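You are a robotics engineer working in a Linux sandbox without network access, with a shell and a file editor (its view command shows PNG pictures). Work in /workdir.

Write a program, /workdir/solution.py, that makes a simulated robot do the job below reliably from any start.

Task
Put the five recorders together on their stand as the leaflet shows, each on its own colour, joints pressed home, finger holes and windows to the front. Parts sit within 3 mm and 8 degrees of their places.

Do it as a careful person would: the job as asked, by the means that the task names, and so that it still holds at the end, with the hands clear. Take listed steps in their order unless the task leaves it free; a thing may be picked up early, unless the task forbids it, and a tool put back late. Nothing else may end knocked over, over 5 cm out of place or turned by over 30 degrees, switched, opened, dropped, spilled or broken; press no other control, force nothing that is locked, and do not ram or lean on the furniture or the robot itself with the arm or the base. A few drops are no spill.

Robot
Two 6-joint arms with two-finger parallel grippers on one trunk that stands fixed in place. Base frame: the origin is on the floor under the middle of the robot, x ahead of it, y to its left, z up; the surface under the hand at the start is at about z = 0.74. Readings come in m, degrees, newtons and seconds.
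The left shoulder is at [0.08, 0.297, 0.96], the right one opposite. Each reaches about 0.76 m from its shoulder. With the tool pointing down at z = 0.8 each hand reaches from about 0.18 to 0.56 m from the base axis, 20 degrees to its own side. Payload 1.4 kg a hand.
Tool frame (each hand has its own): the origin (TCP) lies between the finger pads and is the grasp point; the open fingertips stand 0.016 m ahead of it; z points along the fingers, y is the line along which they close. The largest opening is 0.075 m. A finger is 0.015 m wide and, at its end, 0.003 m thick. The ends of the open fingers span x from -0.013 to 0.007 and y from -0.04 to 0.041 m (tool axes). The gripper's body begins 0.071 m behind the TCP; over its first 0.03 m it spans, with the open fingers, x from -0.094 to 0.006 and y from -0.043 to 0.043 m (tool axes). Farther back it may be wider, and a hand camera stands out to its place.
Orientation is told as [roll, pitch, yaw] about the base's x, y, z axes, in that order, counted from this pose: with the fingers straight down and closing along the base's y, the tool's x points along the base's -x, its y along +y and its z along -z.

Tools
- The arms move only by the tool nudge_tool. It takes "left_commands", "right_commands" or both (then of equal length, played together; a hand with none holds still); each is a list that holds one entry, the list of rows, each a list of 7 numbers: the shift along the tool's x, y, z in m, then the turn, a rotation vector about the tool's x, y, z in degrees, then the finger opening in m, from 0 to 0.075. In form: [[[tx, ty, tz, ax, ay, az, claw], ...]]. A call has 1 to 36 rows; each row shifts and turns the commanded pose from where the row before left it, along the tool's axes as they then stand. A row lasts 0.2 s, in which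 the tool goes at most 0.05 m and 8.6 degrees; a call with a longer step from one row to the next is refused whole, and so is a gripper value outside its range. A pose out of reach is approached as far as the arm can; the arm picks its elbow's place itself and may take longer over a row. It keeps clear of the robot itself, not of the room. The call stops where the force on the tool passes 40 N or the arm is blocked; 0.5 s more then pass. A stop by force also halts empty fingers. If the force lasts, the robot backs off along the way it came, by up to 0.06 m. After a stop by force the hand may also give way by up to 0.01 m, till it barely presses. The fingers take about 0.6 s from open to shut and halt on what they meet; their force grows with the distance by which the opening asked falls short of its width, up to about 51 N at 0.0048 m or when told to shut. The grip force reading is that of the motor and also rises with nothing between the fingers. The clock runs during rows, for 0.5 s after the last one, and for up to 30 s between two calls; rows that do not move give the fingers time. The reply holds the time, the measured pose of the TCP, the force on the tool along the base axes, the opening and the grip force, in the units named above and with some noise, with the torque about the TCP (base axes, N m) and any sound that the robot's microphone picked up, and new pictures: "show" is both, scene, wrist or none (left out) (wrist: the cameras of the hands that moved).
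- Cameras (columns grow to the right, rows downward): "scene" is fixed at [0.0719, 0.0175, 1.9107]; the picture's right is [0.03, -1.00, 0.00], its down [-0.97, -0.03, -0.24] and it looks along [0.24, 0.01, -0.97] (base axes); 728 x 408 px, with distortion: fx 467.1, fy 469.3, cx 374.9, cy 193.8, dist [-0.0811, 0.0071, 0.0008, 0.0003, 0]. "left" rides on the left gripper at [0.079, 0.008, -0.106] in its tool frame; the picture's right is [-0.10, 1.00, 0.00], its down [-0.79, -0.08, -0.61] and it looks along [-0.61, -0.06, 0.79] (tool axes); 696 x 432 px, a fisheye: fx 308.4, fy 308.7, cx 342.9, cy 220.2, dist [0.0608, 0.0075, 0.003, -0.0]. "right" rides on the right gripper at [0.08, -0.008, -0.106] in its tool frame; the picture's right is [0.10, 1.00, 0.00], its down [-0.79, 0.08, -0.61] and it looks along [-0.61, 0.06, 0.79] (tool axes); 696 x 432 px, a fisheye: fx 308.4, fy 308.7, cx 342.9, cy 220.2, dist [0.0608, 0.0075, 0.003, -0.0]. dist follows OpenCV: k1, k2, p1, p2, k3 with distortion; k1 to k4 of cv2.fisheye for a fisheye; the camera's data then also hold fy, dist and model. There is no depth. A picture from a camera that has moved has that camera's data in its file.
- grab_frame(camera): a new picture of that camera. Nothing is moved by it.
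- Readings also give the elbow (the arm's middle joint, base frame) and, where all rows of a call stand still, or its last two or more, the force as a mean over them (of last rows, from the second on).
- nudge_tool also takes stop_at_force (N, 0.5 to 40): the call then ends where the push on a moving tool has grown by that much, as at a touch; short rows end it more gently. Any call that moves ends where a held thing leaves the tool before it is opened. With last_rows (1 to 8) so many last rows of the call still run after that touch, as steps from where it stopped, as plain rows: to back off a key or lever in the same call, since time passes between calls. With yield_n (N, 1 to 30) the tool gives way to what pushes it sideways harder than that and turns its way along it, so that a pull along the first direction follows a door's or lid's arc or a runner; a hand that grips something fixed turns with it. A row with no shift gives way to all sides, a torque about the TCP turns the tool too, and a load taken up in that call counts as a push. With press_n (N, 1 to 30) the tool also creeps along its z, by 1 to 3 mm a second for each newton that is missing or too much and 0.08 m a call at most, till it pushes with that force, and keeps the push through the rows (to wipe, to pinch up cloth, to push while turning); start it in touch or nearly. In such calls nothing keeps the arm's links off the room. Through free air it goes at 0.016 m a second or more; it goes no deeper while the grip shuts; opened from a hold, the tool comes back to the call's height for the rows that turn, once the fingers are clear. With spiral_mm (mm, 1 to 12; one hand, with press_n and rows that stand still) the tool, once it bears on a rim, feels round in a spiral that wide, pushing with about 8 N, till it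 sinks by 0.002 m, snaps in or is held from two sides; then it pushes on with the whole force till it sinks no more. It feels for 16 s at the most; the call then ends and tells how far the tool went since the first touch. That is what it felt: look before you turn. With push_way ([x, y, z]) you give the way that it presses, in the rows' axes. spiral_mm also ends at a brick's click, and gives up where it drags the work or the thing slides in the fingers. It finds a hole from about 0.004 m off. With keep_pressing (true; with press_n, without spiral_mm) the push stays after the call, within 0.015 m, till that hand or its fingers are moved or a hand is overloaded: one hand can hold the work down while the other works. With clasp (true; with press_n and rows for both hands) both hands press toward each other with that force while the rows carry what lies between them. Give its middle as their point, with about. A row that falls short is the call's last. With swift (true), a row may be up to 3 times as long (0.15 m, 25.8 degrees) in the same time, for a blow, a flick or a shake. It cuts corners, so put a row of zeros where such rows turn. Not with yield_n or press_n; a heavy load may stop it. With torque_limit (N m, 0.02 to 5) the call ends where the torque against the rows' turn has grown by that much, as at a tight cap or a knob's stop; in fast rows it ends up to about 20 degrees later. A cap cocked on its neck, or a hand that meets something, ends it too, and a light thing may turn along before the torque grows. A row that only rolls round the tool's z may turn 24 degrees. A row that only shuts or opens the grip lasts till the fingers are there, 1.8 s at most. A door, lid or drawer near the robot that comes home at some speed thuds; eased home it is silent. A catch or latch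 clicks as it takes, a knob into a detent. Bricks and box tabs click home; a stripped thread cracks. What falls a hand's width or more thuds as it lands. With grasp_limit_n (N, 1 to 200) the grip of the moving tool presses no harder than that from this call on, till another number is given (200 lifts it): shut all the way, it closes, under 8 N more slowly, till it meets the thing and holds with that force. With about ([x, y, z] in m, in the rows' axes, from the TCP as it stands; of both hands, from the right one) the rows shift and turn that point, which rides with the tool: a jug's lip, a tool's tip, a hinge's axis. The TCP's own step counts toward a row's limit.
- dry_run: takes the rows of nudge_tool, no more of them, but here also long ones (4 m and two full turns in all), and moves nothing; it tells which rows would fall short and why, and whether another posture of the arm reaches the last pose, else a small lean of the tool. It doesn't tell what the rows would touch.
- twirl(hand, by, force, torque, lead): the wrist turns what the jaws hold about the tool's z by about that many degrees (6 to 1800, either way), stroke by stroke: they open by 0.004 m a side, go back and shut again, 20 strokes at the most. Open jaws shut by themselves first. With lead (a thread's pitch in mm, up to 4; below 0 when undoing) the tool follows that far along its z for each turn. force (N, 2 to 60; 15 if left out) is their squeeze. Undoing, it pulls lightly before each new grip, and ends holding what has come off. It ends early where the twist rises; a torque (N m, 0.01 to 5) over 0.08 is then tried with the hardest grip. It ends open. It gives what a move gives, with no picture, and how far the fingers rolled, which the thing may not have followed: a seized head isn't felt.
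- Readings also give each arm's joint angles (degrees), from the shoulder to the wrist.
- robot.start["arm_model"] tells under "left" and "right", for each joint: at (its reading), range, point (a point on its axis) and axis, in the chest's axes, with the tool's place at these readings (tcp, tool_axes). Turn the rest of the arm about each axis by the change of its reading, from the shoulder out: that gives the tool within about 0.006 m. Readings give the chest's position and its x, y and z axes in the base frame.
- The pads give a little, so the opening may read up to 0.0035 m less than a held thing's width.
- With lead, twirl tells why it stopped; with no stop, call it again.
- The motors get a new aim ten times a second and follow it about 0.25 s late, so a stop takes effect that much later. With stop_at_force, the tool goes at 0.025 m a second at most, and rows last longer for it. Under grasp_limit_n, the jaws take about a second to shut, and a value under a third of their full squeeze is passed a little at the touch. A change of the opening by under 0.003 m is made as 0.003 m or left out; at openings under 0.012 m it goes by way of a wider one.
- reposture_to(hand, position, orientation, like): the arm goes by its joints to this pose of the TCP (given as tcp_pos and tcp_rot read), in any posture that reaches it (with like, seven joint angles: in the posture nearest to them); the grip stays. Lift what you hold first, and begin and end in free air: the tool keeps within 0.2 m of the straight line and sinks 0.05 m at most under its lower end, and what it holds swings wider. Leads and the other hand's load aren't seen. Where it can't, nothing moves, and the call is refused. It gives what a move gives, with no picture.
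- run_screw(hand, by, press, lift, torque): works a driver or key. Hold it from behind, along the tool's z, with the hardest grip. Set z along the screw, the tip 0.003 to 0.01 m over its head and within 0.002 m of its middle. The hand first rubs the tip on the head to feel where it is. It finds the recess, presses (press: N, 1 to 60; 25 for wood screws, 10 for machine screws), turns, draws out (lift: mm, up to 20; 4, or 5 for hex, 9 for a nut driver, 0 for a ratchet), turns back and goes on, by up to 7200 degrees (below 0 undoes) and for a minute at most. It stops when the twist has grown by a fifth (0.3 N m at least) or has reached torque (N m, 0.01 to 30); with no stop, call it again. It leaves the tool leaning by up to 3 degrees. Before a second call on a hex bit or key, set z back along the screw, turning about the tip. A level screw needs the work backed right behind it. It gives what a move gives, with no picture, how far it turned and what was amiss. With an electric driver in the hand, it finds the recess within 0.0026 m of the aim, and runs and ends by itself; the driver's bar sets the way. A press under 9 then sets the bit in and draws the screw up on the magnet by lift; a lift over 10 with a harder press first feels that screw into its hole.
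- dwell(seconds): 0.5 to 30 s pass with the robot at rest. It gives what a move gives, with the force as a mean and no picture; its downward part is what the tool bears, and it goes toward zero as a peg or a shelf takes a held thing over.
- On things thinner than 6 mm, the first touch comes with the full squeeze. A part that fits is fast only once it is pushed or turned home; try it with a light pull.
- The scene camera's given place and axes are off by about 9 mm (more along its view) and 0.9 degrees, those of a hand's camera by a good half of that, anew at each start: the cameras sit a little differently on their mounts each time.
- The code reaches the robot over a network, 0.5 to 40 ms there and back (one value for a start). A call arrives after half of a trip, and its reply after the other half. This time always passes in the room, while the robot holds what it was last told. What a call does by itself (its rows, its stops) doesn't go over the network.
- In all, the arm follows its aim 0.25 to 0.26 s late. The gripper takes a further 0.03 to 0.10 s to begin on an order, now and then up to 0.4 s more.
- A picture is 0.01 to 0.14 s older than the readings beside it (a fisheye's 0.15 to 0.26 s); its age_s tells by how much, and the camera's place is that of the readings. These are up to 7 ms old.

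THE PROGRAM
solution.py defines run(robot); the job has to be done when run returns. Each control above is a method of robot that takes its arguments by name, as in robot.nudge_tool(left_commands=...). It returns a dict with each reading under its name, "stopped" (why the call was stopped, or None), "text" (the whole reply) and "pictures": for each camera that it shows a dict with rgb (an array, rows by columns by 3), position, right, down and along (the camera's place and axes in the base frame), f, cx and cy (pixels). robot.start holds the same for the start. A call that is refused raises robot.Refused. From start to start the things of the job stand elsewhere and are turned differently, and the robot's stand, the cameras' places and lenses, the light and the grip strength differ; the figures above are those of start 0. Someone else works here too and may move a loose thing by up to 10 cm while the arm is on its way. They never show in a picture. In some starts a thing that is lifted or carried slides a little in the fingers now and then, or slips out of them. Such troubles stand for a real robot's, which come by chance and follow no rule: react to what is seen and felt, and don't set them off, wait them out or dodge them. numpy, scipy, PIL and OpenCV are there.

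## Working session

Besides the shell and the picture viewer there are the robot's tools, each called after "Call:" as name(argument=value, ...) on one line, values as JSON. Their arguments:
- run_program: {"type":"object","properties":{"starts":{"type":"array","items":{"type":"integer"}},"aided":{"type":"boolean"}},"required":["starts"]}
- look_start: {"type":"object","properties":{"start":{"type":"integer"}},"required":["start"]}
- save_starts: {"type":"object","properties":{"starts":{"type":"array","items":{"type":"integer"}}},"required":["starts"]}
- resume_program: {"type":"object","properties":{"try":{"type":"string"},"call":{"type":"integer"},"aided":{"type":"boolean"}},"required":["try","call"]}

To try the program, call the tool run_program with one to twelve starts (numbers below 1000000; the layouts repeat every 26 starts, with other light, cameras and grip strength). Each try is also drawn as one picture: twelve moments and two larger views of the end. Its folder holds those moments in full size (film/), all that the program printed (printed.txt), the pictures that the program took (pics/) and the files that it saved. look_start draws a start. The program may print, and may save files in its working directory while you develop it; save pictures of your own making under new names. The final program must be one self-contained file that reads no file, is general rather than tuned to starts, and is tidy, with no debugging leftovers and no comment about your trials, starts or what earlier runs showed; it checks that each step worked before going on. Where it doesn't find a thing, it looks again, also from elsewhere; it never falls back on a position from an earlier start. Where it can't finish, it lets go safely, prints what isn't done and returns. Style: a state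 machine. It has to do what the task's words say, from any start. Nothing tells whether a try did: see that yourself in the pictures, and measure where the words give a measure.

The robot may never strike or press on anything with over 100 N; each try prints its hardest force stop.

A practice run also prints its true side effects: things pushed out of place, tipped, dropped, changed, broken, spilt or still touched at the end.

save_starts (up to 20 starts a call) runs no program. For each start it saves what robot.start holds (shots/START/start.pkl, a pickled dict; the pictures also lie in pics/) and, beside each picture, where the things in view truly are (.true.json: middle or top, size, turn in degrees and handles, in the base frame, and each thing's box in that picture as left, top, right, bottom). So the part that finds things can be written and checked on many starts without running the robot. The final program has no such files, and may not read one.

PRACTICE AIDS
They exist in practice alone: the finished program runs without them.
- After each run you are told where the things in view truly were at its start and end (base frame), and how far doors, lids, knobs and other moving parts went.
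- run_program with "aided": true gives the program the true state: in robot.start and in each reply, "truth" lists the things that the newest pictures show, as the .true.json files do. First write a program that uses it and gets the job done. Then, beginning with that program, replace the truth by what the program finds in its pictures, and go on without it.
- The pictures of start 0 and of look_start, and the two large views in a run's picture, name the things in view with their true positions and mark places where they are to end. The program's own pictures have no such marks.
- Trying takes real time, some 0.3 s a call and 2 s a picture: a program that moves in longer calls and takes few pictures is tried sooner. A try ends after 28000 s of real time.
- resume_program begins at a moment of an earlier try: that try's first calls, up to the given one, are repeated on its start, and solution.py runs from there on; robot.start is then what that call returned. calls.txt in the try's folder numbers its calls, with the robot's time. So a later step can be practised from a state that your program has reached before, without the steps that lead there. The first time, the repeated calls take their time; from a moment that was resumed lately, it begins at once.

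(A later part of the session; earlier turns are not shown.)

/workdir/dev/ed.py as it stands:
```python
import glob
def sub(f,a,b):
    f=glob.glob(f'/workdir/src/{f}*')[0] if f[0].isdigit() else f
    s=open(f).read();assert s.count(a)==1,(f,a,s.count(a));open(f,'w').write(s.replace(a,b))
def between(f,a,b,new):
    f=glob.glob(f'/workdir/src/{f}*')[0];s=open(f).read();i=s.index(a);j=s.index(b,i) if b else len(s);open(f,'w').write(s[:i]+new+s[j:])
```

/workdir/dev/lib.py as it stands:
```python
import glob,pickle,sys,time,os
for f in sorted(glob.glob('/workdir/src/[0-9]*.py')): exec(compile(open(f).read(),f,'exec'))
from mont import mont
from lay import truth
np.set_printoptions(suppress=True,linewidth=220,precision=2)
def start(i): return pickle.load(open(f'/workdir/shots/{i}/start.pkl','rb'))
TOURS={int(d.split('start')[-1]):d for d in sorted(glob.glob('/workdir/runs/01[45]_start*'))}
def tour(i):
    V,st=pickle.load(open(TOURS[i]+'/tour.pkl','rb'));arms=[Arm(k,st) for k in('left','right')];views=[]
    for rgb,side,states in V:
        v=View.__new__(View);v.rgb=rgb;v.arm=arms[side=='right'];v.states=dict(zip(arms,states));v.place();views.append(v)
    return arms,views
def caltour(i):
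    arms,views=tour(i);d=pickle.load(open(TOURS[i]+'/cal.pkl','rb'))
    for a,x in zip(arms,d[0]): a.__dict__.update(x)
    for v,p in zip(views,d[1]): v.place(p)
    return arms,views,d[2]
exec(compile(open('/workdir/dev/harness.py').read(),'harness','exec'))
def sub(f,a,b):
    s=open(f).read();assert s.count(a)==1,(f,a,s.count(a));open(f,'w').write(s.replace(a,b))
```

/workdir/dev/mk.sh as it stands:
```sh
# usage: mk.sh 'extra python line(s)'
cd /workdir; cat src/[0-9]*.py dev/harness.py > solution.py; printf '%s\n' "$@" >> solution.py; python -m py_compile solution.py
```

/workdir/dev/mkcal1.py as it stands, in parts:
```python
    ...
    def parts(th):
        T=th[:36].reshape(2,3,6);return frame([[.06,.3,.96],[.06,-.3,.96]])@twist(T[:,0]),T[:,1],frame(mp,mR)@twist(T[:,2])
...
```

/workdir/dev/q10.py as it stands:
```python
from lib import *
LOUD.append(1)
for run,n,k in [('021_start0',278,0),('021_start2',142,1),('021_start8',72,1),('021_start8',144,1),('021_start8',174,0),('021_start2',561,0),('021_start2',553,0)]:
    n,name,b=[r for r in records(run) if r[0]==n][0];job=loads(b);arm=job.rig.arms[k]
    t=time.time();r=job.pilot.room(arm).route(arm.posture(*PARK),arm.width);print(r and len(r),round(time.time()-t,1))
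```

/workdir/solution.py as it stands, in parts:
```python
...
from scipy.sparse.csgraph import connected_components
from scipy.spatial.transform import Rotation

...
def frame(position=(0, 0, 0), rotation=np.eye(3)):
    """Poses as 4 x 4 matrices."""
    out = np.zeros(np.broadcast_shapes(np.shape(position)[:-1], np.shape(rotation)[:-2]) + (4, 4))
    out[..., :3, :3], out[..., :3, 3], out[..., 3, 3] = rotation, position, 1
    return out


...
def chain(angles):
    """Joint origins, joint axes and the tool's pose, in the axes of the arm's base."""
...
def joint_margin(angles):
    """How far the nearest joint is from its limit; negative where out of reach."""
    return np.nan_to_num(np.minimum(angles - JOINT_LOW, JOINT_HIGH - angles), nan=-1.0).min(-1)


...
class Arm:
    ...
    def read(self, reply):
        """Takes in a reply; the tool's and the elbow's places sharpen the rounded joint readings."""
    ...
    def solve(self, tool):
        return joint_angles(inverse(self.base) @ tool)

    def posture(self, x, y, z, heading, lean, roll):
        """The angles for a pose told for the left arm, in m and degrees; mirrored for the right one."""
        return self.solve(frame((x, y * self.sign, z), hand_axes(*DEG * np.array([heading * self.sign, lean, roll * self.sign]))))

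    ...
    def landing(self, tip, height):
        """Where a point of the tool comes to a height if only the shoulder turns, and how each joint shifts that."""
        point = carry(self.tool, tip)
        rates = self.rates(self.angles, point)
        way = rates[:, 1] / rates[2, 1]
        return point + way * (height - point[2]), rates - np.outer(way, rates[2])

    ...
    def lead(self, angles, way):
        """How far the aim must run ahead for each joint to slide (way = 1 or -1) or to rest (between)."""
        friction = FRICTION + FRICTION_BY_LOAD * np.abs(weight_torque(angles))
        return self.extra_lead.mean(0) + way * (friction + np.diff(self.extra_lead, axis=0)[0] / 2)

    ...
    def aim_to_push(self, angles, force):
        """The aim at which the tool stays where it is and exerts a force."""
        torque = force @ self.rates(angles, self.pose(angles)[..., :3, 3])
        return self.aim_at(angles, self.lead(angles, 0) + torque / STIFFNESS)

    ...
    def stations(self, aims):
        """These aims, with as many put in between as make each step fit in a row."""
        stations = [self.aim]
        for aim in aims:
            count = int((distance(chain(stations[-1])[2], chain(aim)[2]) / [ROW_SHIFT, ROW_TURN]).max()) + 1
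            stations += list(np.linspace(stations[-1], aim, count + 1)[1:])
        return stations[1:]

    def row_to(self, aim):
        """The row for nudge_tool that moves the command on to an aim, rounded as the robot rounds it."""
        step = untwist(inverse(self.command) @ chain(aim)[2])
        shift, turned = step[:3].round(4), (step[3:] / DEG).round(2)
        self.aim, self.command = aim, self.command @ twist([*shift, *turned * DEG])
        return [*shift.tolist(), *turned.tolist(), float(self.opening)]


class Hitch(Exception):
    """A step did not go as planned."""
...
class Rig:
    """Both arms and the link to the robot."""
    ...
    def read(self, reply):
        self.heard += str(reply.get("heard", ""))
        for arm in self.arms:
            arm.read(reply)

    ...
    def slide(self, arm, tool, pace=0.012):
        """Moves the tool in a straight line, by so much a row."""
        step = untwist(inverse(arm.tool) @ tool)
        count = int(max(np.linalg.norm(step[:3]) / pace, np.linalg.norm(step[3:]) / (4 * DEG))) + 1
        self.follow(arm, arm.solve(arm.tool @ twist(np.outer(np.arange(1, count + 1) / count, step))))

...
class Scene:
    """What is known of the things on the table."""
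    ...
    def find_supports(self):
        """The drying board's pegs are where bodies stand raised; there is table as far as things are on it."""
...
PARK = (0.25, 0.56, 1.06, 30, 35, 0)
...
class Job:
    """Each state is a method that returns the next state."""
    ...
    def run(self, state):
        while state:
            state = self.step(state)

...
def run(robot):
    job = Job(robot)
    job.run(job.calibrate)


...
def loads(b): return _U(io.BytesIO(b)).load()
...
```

```bash
cd /workdir/dev; pkill -f t_plan; python - <<'EOF'
from ed import *
sub('00','from scipy.spatial.transform','from scipy.spatial.distance import cdist\nfrom scipy.spatial.transform')
EOF
cat > names.py <<'EOF'
import sys,dis,builtins,types
src=open(sys.argv[1]).read();code=compile(src,'s','exec');g={'__name__':'s'};sys.modules['s']=types.ModuleType('s');exec(code,g)
def walk(c):
    for i in dis.get_instructions(c):
        if i.opname=='LOAD_GLOBAL' and i.argval not in g and not hasattr(builtins,i.argval): print('UNDEFINED',i.argval,c.co_name)
    for k in c.co_consts:
        if isinstance(k,types.CodeType): walk(k)
walk(code)
EOF
sed -i 's/python -m py_compile solution.py/python dev\/names.py solution.py/' mk.sh
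cat > mock.py <<'EOF'
# offline state-machine test with ideal perception: python mock.py [-v] layouts...
from lib import *
import lib
class Bot:
    class Refused(Exception): pass
def drive(s,aims,show='none'):
    N[0]+=1
    for a,w in aims.items():
        for aim in a.stations(w):
            a.row_to(aim);a.reading=np.clip(a.reading,aim-a.lead(aim,1),aim-a.lead(aim,-1))
        a.width=a.opening or .026
def push(s,arm,tool,force,rows=3):
    if joint_margin(arm.aim_to_push(arm.solve(tool),force))<0: raise Hitch("can't push")
    if force[2]<-25: s.heard+='snap'
def face_stack(s,p,v): p.faced=True;return True
Rig.drive=drive;Rig.look=lambda s,*a:[];Rig.push=push;Rig.trim=lambda s,arm,tip,goal:s.slide(arm,frame(goal-arm.landing(tip,goal[2])[0])@arm.tool)
Scene.sight=lambda *a:True;Scene.gauge=lambda *a,**k:None;Scene.gone=lambda *a:[];Scene.face_stack=face_stack
lib.print=lambda *a:OUT.append('{'+str(a[0])+'}');import builtins
V='-v' in sys.argv
def load(i):
    arms,sc=loads(open(f'jobs/{i}.pkl','rb').read());b=Bot();b.start=start(i);job=Job(b)
    for a,o in zip(job.rig.arms,arms):
        a.__dict__.update(o.__dict__);a.reading=a.aim=a.posture(*PARK)-a.offset;a.command=chain(a.aim)[2];a.adrift=False;a.extra_lead*=0
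    for k,p in sc.parts.items(): job.scene.parts[k].place=p.place;job.scene.parts[k].faced=True
    job.scene.fixtures.update({k:sc.fixtures[k] for k in('leaflet','stand')});job.scene.find_supports();return job
def log(*a):
    if a[0]=='  plan': MOVES.setdefault(str(job.part),[]).append(str(a[1]).split()[0]+('' if str(job.part) in MOVES else '('+str(a[1]).split()[-1]+')'))
    if a[0]=='  route' and not a[1]: OUT.append(f'noroute({job.part})')
lib.log=log
if __name__=='__main__':
  for i in [int(x) for x in sys.argv[1:] if x.isdigit()]:
    OUT,MOVES,N=[],{},[0];job=load(i);t=time.time();job.run(job.select)
    builtins.print(i,'moves',sum(map(len,MOVES.values())),'calls',N[0],'t%.0f'%(time.time()-t),*[k[:2]+k.split()[1][0]+':'+''.join(v) for k,v in MOVES.items() if V or len(v)>2],*OUT[:8],flush=True)
EOF
export OMP_NUM_THREADS=1; (python q10.py | grep -v route | tr '\n' ';'; python mock.py 5) & python mock.py -v 2; wait
```

```text
3 0.4;4 0.6;None 2.6;3 1.9;4 2.4;2 1.4;3 0.2;2 moves 20 calls 259 t25 ref:L40/0.85! crf:L35/0.85! brf:L40/0.85! blf:L40/0.85! grf:R30/0.85! reb:R60/0.52! crb:R40/0.66! brb:R40/0.66! blb:R35/0.66! grb:R30/0.80! reh:L70/0.74tL30/0.38! crh:L90/0.55lL55/0.39tL40/0.55! brh:R-90/0.55lR60/0.28! blh:R-50/0.39! grh:R110/0.36lR55/0.30!
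5 moves 26 calls 316 t37 reh:L100/0.37lL55/0.58tL30/0.55! crh:L100/0.38lL55/0.55tL35/0.55! brh:L90/0.38lL55/0.39tL45/0.55! blh:L90/0.55lL90/0.38lL55/0.55tL55/0.72!
```

```bash
cd /workdir; sh dev/mk.sh "PREP=by_colour('brown','red')" "STOP=lambda job,s: job.effort[job.part]>9"; cd dev; (OMP_NUM_THREADS=1 python mock.py 0 1 3 4 6 7 9 10 11 12 13 18 20 21 22 24 > a.txt 2>&1 &)
```

```text
(no output)
```

Call:
run_program(starts=[2,5], aided=true)

```text
start 2: the program ran to its end; ended at 201 s after 72 calls; force stops 0; side effects: none; picture: runs/025_start2/film.png
truly, at the start (base frame, m): red recorder foot middle [0.378, 0.267, 0.765], turned 65.0 degrees; cream recorder foot middle [0.406, -0.1, 0.773], turned 129.0 degrees; brown recorder foot middle [0.341, -0.223, 0.773], turned -65.0 degrees; blue recorder foot middle [0.421, 0.514, 0.773], turned 52.0 degrees; green recorder foot middle [0.358, -0.328, 0.765], turned 58.0 degrees; red recorder body middle [0.558, -0.319, 0.817], turned -86.0 degrees; red recorder head middle [0.41, 0.374, 0.753], turned 153.0 degrees; cream recorder body middle [0.632, -0.297, 0.835], turned -123.0 degrees; cream recorder head middle [0.509, 0.269, 0.755], turned 145.0 degrees; brown recorder body middle [0.614, -0.425, 0.835], turned -78.0 degrees; brown recorder head middle [0.343, 0.045, 0.755], turned 149.0 degrees; blue recorder body middle [0.623, -0.361, 0.835], turned -108.0 degrees; blue recorder head middle [0.33, 0.251, 0.755], turned 83.0 degrees; green recorder body middle [0.549, -0.384, 0.817], turned -70.0 degrees; green recorder head middle [0.375, 0.148, 0.753], turned -156.0 degrees; recorder stand middle [0.5, 0.0, 0.773], turned -90.0 degrees
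truly, at the end (base frame, m): red recorder foot middle [0.378, 0.267, 0.765], turned 65.0 degrees; cream recorder foot middle [0.406, -0.1, 0.773], turned 129.0 degrees; brown recorder foot middle [0.5, 0.001, 0.797], turned 57.0 degrees; blue recorder foot middle [0.421, 0.514, 0.773], turned 52.0 degrees; green recorder foot middle [0.358, -0.328, 0.765], turned 58.0 degrees; red recorder body middle [0.558, -0.319, 0.817], turned -86.0 degrees; red recorder head middle [0.41, 0.374, 0.753], turned 153.0 degrees; cream recorder body middle [0.632, -0.297, 0.835], turned -123.0 degrees; cream recorder head middle [0.509, 0.269, 0.755], turned 145.0 degrees; brown recorder body middle [0.614, -0.425, 0.835], turned -78.0 degrees; brown recorder head middle [0.343, 0.045, 0.755], turned 149.0 degrees; blue recorder body middle [0.623, -0.361, 0.835], turned -108.0 degrees; blue recorder head middle [0.33, 0.251, 0.755], turned 83.0 degrees; green recorder body middle [0.549, -0.384, 0.817], turned -70.0 degrees; green recorder head middle [0.375, 0.148, 0.753], turned -156.0 degrees; recorder stand middle [0.5, 0.0, 0.773], turned -90.0 degrees
calls 72 real 212 wait 171 cpu 26

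start 5: the program ran to its end; ended at 641 s after 292 calls; force stops 0; side effects: none; picture: runs/025_start5/film.png
truly, at the start (base frame, m): red recorder foot middle [0.582, 0.446, 0.765], turned -75.0 degrees; cream recorder foot middle [0.665, -0.27, 0.773], turned 71.0 degrees; brown recorder foot middle [0.386, -0.458, 0.773], turned -74.0 degrees; blue recorder foot middle [0.403, 0.479, 0.773], turned 13.0 degrees; green recorder foot middle [0.284, -0.263, 0.765], turned 35.0 degrees; red recorder body middle [0.488, -0.249, 0.817], turned -91.0 degrees; red recorder head middle [0.371, 0.124, 0.753], turned -156.0 degrees; cream recorder body middle [0.564, -0.234, 0.835], turned -128.0 degrees; cream recorder head middle [0.606, 0.34, 0.755], turned -120.0 degrees; brown recorder body middle [0.533, -0.361, 0.835], turned -83.0 degrees; brown recorder head middle [0.491, 0.536, 0.755], turned -94.0 degrees; blue recorder body middle [0.548, -0.297, 0.835], turned -113.0 degrees; blue recorder head middle [0.487, 0.332, 0.755], turned 120.0 degrees; green recorder body middle [0.473, -0.313, 0.817], turned -75.0 degrees; green recorder head middle [0.321, 0.204, 0.753], turned -41.0 degrees; drying board middle [0.514, -0.289, 0.762], turned -103.0 degrees
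truly, at the end (base frame, m): red recorder foot middle [0.5, 0.198, 0.789], turned -89.0 degrees; cream recorder foot middle [0.665, -0.27, 0.773], turned 71.0 degrees; brown recorder foot middle [0.5, 0.05, 0.797], turned -89.0 degrees; blue recorder foot middle [0.403, 0.479, 0.773], turned 13.0 degrees; green recorder foot middle [0.284, -0.263, 0.765], turned 35.0 degrees; red recorder body middle [0.5, 0.198, 0.866], turned -90.0 degrees; red recorder head middle [0.5, 0.198, 0.961], turned -88.0 degrees; cream recorder body middle [0.563, -0.234, 0.835], turned -128.0 degrees; cream recorder head middle [0.606, 0.34, 0.755], turned -120.0 degrees; brown recorder body middle [0.5, 0.05, 0.896], turned -90.0 degrees; brown recorder head middle [0.5, 0.05, 1.019], turned -85.0 degrees; blue recorder body middle [0.548, -0.297, 0.835], turned -113.0 degrees; blue recorder head middle [0.487, 0.332, 0.755], turned 120.0 degrees; green recorder body middle [0.472, -0.313, 0.817], turned -75.0 degrees; green recorder head middle [0.321, 0.204, 0.753], turned -41.0 degrees
calls 292 real 816 wait 746 cpu 55
```

```bash
cd /workdir && cat dev/a.txt | tail -40 && ls runs | tail -8 && wc -l src/*.py
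```

```text
0 moves 25 calls 303 t32 reh:L-90/0.38lL-90/0.38lL55/0.56tL30/0.38! blh:L-90/0.72lL55/0.55tL50/0.72!
1 moves 27 calls 320 t43 reh:L90/0.27lR-45/0.38tL30/0.38! grh:L-90/0.55lL-90/0.55lL-90/0.38lL-90/0.55lL55/0.56tR50/0.38!
3 moves 21 calls 271 t42 reh:R90/0.27lR60/0.55tL30/0.38!
4 moves 22 calls 278 t29 blh:L125/0.25lL55/0.35tR45/0.55!
6 moves 25 calls 301 t32 grh:NoneL135/0.06(sk-15,ro9,sh7)lR-90/0.38lR55/0.75tR40/0.38! brh:L130/0.54lL55/0.55tR45/0.38! blh:L130/0.54lL55/0.39tR45/0.38!
7 moves 21 calls 272 t25 reh:L110/0.53lL55/0.56tL30/0.38!
9 moves 23 calls 285 t29 brh:L100/0.38lL55/0.39tL40/0.72! reh:L-90/0.72lL55/0.56tL30/0.38! blh:L-120/0.26lL55/0.39tL50/0.72!
10 moves 24 calls 293 t33 reh:L-120/0.35lL55/0.74tL30/0.38! blh:L90/0.55lL55/0.39tL50/0.55!
11 moves 21 calls 273 t25 reh:L90/0.55lL55/0.58tL30/0.38!
12 moves 21 calls 271 t24 grh:L-90/0.55lL55/0.56tL55/0.55!
13 moves 23 calls 291 t33 crh:L90/0.55lL55/0.39tL30/0.55! grh:L-90/0.55lL-90/0.72lL55/0.56tL55/0.72!
18 moves 20 calls 263 t25 grh:R-100/0.54lL70/0.73tR40/0.55!
20 moves 23 calls 283 t24
21 moves 23 calls 290 t26 crh:L-100/0.72lL55/0.56tL30/0.55! blh:L90/0.27lL90/0.27lL55/0.39tL45/0.55!
22 moves 25 calls 304 t30 reh:L-90/0.38lL55/0.75tL30/0.38! crh:L-110/0.54lL55/0.56tL30/0.55! blh:L90/0.38lL55/0.55tL50/0.55!
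24 moves 22 calls 280 t27 reh:L100/0.26lL55/0.41tL30/0.38!
021_start5
021_start8
022_start2
023_start2
024_start2
024_start5
025_start2
025_start5
    13 src/00_head.py
   162 src/10_geometry.py
   137 src/15_parts.py
   169 src/20_arm.py
   121 src/25_rig.py
    71 src/30_view.py
   116 src/35_calibration.py
   169 src/40_fitting.py
    81 src/45_search.py
   285 src/50_scene.py
   125 src/55_room.py
   193 src/60_plan.py
    68 src/70_pilot.py
   361 src/80_job.py
  2071 total
```

```bash
cd /workdir && cat src/80_job.py
```

```text
# ------------------------------------------------------------- state machine

# Poses of the left hand: x, y, z, heading, lean, roll.
TOUR = [(0.5, 0.15, 1.05, 20, 30, -10), (0.4, 0.2, 1.0, 50, 30, -30), (0.3, 0.15, 1.0, 30, 10, -10),
        (0.2, 0.15, 1.0, 0, 50, -10), (0.45, 0.15, 1.0, 30, 50, 0), (0.2, 0.15, 1.0, -30, 40, 20),
        (0.2, 0.25, 1.0, -50, 30, 20), (0.25, 0.5, 1.0, 0, 10, -30), (0.25, 0.6, 1.0, 0, 50, 20),
        (0.25, 0.6, 1.0, -10, 20, 30), (0.55, 0.55, 1.05, -20, 50, 30), (0.45, 0.6, 1.0, -30, 50, 0),
        (0.5, 0.35, 1.0, -60, 50, 30), (0.45, 0.15, 1.0, -80, 20, 10)]
PATIENCE = 20                                                     # plans and hitches spent on one part


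class Job:
    """Each state is a method that returns the next state."""

    def __init__(self, robot):
        self.rig, self.scene = Rig(robot), Scene()
        self.pilot = Pilot(self.rig, self.scene)
        self.views, self.points = [], None
        stages = [("head", self.foresee), ("foot", self.plan), ("head", self.foresee), ("body", self.plan),
                  ("head", self.plan), ("head", self.review), ("foot", self.plan), ("body", self.plan),
                  ("head", self.plan)]
        self.agenda = [(self.scene.of_kind(kind), state) for kind, state in stages]
        self.part, self.move, self.missing = None, None, []
        self.effort, self.shunned = Counter(), defaultdict(list)
        self.reached_in = False                                   # whether the fingers are beside a resting part

    def run(self, state):
        while state:
            state = self.step(state)

    def step(self, state):
        try:
            return state()
        except (Hitch, self.rig.robot.Refused) as hitch:
            print(f"{state.__name__} ({self.part or 'table'}): {hitch}")
            self.effort[self.part] += 1
            if self.part is None:
                return self.calibrate if self.effort[None] < 3 else self.report
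            return self.recover if self.effort[self.part] < 2 * PATIENCE else self.report

    def calibrate(self):
        """Looks at the table from all round, and learns from that how arms and cameras truly stand."""
        arms, self.views = self.rig.arms, []
        tour = np.add(TOUR, np.multiply([0, 0, 0.015, 0, -5, 0], self.effort[None]))
        for arm in arms:
            arm.opening = AJAR
        for stop in range(1, len(tour) + 1):
            self.rig.glide({arm: [arm.posture(*tour[(7 + arm.sign * stop) % len(tour)])] for arm in arms})
            self.views += self.rig.look(*arms)
        self.points = calibrate(arms, self.views)
        for arm in arms:
            balance_colours(arm, self.views)
        return self.survey

    def survey(self):
        """Finds the things, levels the model on them, and finds them once more."""
        scene, views = self.scene, self.views
        for _ in range(2):
            votes = Votes(views)
            scene.find_leaflet(self.points)
            scene.find_stand(votes, views)
            scene.find(scene.pieces, votes, views)
            motion = scene.slope()
            self.points = carry(motion, self.points)
            for arm in self.rig.arms:
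                arm.base = motion @ arm.base
            for view in views:
                view.place(motion @ view.pose)
            for part in scene.known:
                part.place = motion @ part.place
        self.missing = [part for part in scene.pieces if part.place is None]
        if len(self.missing) > 3:
            raise Hitch("too few parts are seen")
        scene.find_supports()
        for part in scene.known:
            face(part, scene.nearest(part, views, 10), scene.besides(part))
        self.views = []
        return self.select

    def select(self):
        """Turns to the next part, in the leaflet's order."""
        scene = self.scene
        if self.missing:
            self.part = self.missing[0]
            return self.locate
        for parts, state in self.agenda:
            while parts:
                self.part = part = parts[0]
                if part.place is not None and self.effort[part] < PATIENCE and (state != self.plan or scene.due(part)):
                    return state
                parts.pop(0)
        return self.finish

    @property
    def queue(self):
        """The parts that are left in the present stage."""
        return next(parts for parts, _ in self.agenda if parts)

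    def foresee(self):
        """Plans to bring a head nearer now if the growing recorders would bar the way to it."""
        scene, part = self.scene, self.part
        to_come = [replace(other, place=scene.due_pose(other)).solid for other in scene.pieces if other is not part]
        planner = Planner(scene, self.rig.arms, part, self.shunned[part], to_come)
        move = planner.costs(planner.source, planner.later_rooms).min() > AWKWARD and planner.plan(to_table=True)
        if move and self.effort[part] < PATIENCE / 3:
            self.move = move
            self.effort[part] += 1
            return self.approach
        self.queue.pop(0)
        return self.select

    def plan(self):
        """Chooses the part's next move; a part that can't be taken yet waits for the others of its kind."""
        part, queue = self.part, self.queue
        self.effort[part] += 1
        planner = Planner(self.scene, self.rig.arms, part, self.shunned[part])
        move = self.effort[part] <= PATIENCE and planner.plan() or part.holder and planner.plan_to_let_go()
        if move:
            self.move = move
            return self.transport if part.holder else self.approach
        self.effort[part] += PATIENCE // 4
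        queue.append(queue.pop(0))
        return self.select

    def approach(self):
        """Brings the open hand close, and makes sure that things are as planned for."""
        part, move, arm = self.part, self.move, self.move.arm
        fault = self.scene.fault(part)
        self.pilot.reach(arm, part.pose @ move.grasp @ frame(-STANDOFF * Z), move.opening)
        self.take_stock(self.rig.look(arm))
        shift, turned = distance(move.source.pose @ move.grasp, part.pose @ move.grasp)
        as_planned = shift < 0.006 and turned < (8 if part.faced else 30) * DEG and self.scene.fault(part) == fault
        return self.grasp if as_planned and not self.missing else self.select

    def take_stock(self, views):
        """Updates the part at hand from new views, and notes what is missing; tells whether its front was seen."""
        scene, part = self.scene, self.part
        found = scene.sight(part, views)
        self.missing = [part] * (not found) + [other for other in scene.gone(views) if other is not part]
        return found and scene.face_stack(part, views)

    def grasp(self):
        part, move, arm = self.part, self.move, self.move.arm
        tool = part.pose @ frame(rotation=turn(2, yaw(inverse(part.pose) @ move.source.pose))) @ move.grasp
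        self.reached_in, self.rig.heard = True, ""
        for _ in range(3):
            if distance(arm.tool, tool)[0] > 0.002:
                self.rig.slide(arm, tool)
        if distance(arm.tool, tool)[0] > 0.007:
            raise Hitch("the hand doesn't get there")
        self.rig.jaws(arm, 0.0)
        if arm.width < 2 * part.shape.radius_at(move.grasp[2, 3]) - 0.005:
            raise Hitch("the fingers have missed it")
        for each in self.scene.stack(part):
            each.place, each.holder = inverse(arm.tool) @ each.place, arm
        return self.twist if part.upright and distance(move.source.pose, move.target.pose)[0] < 0.012 else self.lift

    def target_tool(self, height=0.0):
        """The tool's pose that holds the part at this height over its target."""
        part, move = self.part, self.move
        pose = move.target.pose @ frame(rotation=turn(2, yaw(move.grasp @ part.place)))
        if move.target.mate:
            due = self.scene.due_pose(part)
            pose = due if move.last else frame(due[:3, 3], pose[:3, :3])
        return frame(height * Z) @ pose @ inverse(part.place)

    def plan_is_stale(self):
        """Whether the part lies in the fingers too differently from what the move was planned for."""
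        arm, (shift, turned) = self.move.arm, distance(self.move.grasp, inverse(self.part.place))
        angles = arm.solve(np.array([self.target_tool(), self.target_tool(self.move.target.depth + HEADROOM)]))
        return (shift > 0.008 or turned > (14 if self.part.faced else 35) * DEG
                or joint_margin(angles - arm.offset).min() < 3 * DEG)

    def is_to_be_pressed(self):
        return self.move.last and self.part.kind != "foot" and not self.part.joined

    def twist(self):
        """Turns the part where it stands, as far as there is room for."""
        part, move, arm = self.part, self.move, self.move.arm
        angle = wrap(yaw(self.target_tool() @ inverse(arm.tool)))
        tools = about(part.point(0), np.linspace(0, angle, int(abs(angle) / (4 * DEG)) + 2)) @ arm.tool
        room = Room(self.scene, arm, self.rig.other(arm), without=self.scene.stack(part))
        free = [np.isfinite(room.cost(arm.solve(tools @ frame(-back * Z)), move.opening, LEAST_GAP - 0.001, AMPLE))
                for back in (0, STANDOFF)]
        end = max(np.flatnonzero(np.cumprod(free[0]) * free[1]), default=0)
        if end:
            self.rig.follow(arm, arm.solve(np.array([*frame(0.003 * Z) @ tools[:end + 1], frame(-0.001 * Z) @ tools[end]])))
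        if end < len(tools) - 1:
            self.shunned[part].append((arm, tools[-1]))
            return self.release
        return self.match if self.is_to_be_pressed() else self.release

    def lift(self):
        arm = self.move.arm
        self.rig.slide(arm, frame((self.move.source.depth + HEADROOM) * Z) @ arm.tool, 0.008)
        self.scene.gauge(self.part, self.rig.look(arm))
        return self.plan if self.plan_is_stale() else self.transport

    def transport(self):
        target, self.reached_in = self.move.target, False
        self.pilot.reach(self.move.arm, self.target_tool(target.depth + HEADROOM), 0.0)
        self.reached_in = True
        return self.align if target.mate else self.set_down

    def set_down(self):
        """Stands or lays the part on the table, to take it anew."""
        part, arm = self.part, self.move.arm
        if np.isfinite(self.move.cost):
            self.scene.gauge(part, self.rig.look(arm))
            if self.plan_is_stale():
                return self.plan
        self.rig.slide(arm, self.target_tool(HOVER))
        self.rig.follow(arm, [arm.levelled(arm.angles, part.place[:3, 3], part.point(0)[2] - drop)
                              for drop in np.linspace(0, part.bottom - TABLE + 0.002, 4)[1:]])
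        return self.release

    def align(self):
        """Lines the part up over its mate, seen by its own hand's camera and from the side by the other."""
        part, arm, target = self.part, self.move.arm, self.move.target
        mate, mouth = target.mate, target.mate.point(1)
        side = unit(np.cross(Z, carry(arm.tool, arm.mount[:3, 3]) - mouth))
        self.pilot.post([self.rig.other(arm)], mouth + np.outer([-0.04, -0.02, 0, 0.01, 0.02, 0.04], Z), 0.18,
                        lambda ways: 2.5 * np.abs(ways @ side) - ways[:, 2] + 1.5 * np.minimum(ways @ mate.pose[:3, 0], 0.6),
                        [part, mate])
        for _ in range(6):
            self.scene.gauge(part, self.rig.look(*self.rig.arms), mate)
            if self.plan_is_stale():
                return self.plan
            tip, mouth, hover = part.place[:3, 3], mate.point(1), self.target_tool(target.depth + HOVER)
            shift, turned = distance(arm.tool, hover)
            if shift > 0.008 or turned > 2.5 * DEG:
                self.rig.slide(arm, hover)
            elif np.linalg.norm(arm.landing(tip, mouth[2])[0] - mouth) < 0.001:
                return self.insert
            self.rig.trim(arm, tip, mouth)
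        raise Hitch("it doesn't come into line")

    def insert(self):
        """Lowers the part into its mate, as far as it goes freely."""
        part, arm, target = self.part, self.move.arm, self.move.target
        self.rig.follow(arm, [arm.levelled(arm.angles, part.place[:3, 3], target.mate.point(1)[2] - 0.005)])
        if part.kind == "head":
            self.scene.gauge(part, self.rig.look(*self.rig.arms), target.mate)
            if self.scene.off_nest(part)[2] > target.depth - 0.001:
                raise Hitch("it has missed the tenon")
            return self.press
        self.pilot.park(self.rig.other(arm))
        self.rig.slide(arm, self.target_tool(-0.0015 if part.kind == "foot" else 0.001), 0.004)
        if self.scene.off_nest(part)[2] > 0.005:
            raise Hitch("it doesn't slide on")
        return self.match if self.is_to_be_pressed() else self.release

    def match(self):
        """Makes sure that the holes are in line across the joint, before it is pressed."""
        part, arm, mate = self.part, self.move.arm, self.move.target.mate
        self.pilot.confront([self.rig.other(arm)], [mate, part])
        for slack in np.array([2, 3, 4, 6]) * DEG:
            views = self.rig.look(*self.rig.arms)
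            for each in (part, mate):
                self.scene.face_stack(each, views)
            if not (part.faced and mate.faced):
                break
            if abs(wrap(yaw(part.pose) - yaw(mate.pose))) < slack:
                return self.press
            if self.plan_is_stale():
                break
            self.rig.slide(arm, self.target_tool(0.003))
        self.pilot.park(self.rig.other(arm))
        return self.release

    def press(self):
        """Presses harder step by step, holding the part in line, till the joint snaps home."""
        arm, tool, aside = self.move.arm, self.target_tool(), np.zeros(3)
        self.pilot.park(self.rig.other(arm))
        for force in np.arange(6, PRESS + 5, 4):
            drift = (arm.tool - tool)[:3, 3] * [1, 1, 0]
            if "snap" in self.rig.heard or np.linalg.norm(drift) > 0.012:
                break
            aside -= 200 * drift
            self.rig.push(arm, tool, aside - force * Z)
        self.rig.push(arm, tool, np.zeros(3), 8)
        if "snap" not in self.rig.heard:
            self.shunned[self.part].append((arm, tool))
        return self.release

    def release(self):
        part, arm, back_out = self.part, self.move.arm, self.reached_in
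        part.joined |= "snap" in self.rig.heard and part.kind != "foot"
        self.scene.let_go(part)
        self.reached_in = False
        self.rig.jaws(arm, self.move.opening)
        if back_out:
            self.rig.slide(arm, arm.tool @ frame(-STANDOFF * Z))
        return self.check

    def check(self):
        """Looks whether the part has stayed where it was put."""
        seen = self.take_stock(self.rig.look(self.move.arm))
        return self.inspect if self.move.last and not seen and not self.missing else self.select

    def inspect(self):
        """Looks at the part from the side on which its holes or window should be."""
        self.pilot.park(*self.rig.arms)
        self.take_stock(self.rig.look(self.pilot.confront(self.rig.arms, self.scene.stack(self.part))))
        return self.select

    def review(self):
        """Goes over the finished recorders once more."""
        self.queue.pop(0)
        return self.inspect if self.scene.seated(self.part) else self.select

    def locate(self):
        """Looks for a missing part: first round where it was, then all over the table."""
        scene, part = self.scene, self.missing.pop(0)
        middles = [np.array([x, y, TABLE]) for x in (0.62, 0.33) for y in (-0.42, 0.42, 0)]
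        haunts, span = [], 1.0
        if part.place is not None:
            middles.insert(0, part.point(0.5) * [1, 1, 0] + TABLE * Z)
            haunts, span = [part.place, scene.due_pose(part)], 0.12
        self.pilot.park(*self.rig.arms)
        self.pilot.unknown = [Solid(frame(middles[0]), (span, span, part.shape.length + BOARD_SIZE[2]))]
        try:
            for middle in middles:
                if scene.retrieve(part, haunts, middle, self.pilot.look_round(middle)):
                    break
        finally:
            self.pilot.unknown = []
        return self.select

    def recover(self):
        """Gets back to a known state after a hitch."""
        scene, part, move = self.scene, self.part, self.move
        if move is None or move.part is not part:
            return self.select
        arm = move.arm
        if not part.holder:
            self.shunned[part].append((arm, move.source.pose @ move.grasp))
            return self.release if self.reached_in else self.select
        if arm.width < part.shape.radius or part.joined or "snap" in self.rig.heard:
            return self.release
        mouth = scene.mate(part).point(1)
        self.shunned[part].append((arm, self.target_tool()))
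        if np.linalg.norm((part.point(0) - mouth)[:2]) < 0.02:
            self.rig.slide(arm, frame(max(mouth[2] + HEADROOM - part.bottom, 0) * Z) @ arm.tool, 0.008)
        return self.plan

    def finish(self):
        self.pilot.park(*self.rig.arms)
        return self.report

    def report(self):
        for part in self.scene.pieces:
            if self.scene.fault(part):
                print(f"Not done: the {part} {self.scene.fault(part)}")


def run(robot):
    job = Job(robot)
    job.run(job.calibrate)
```

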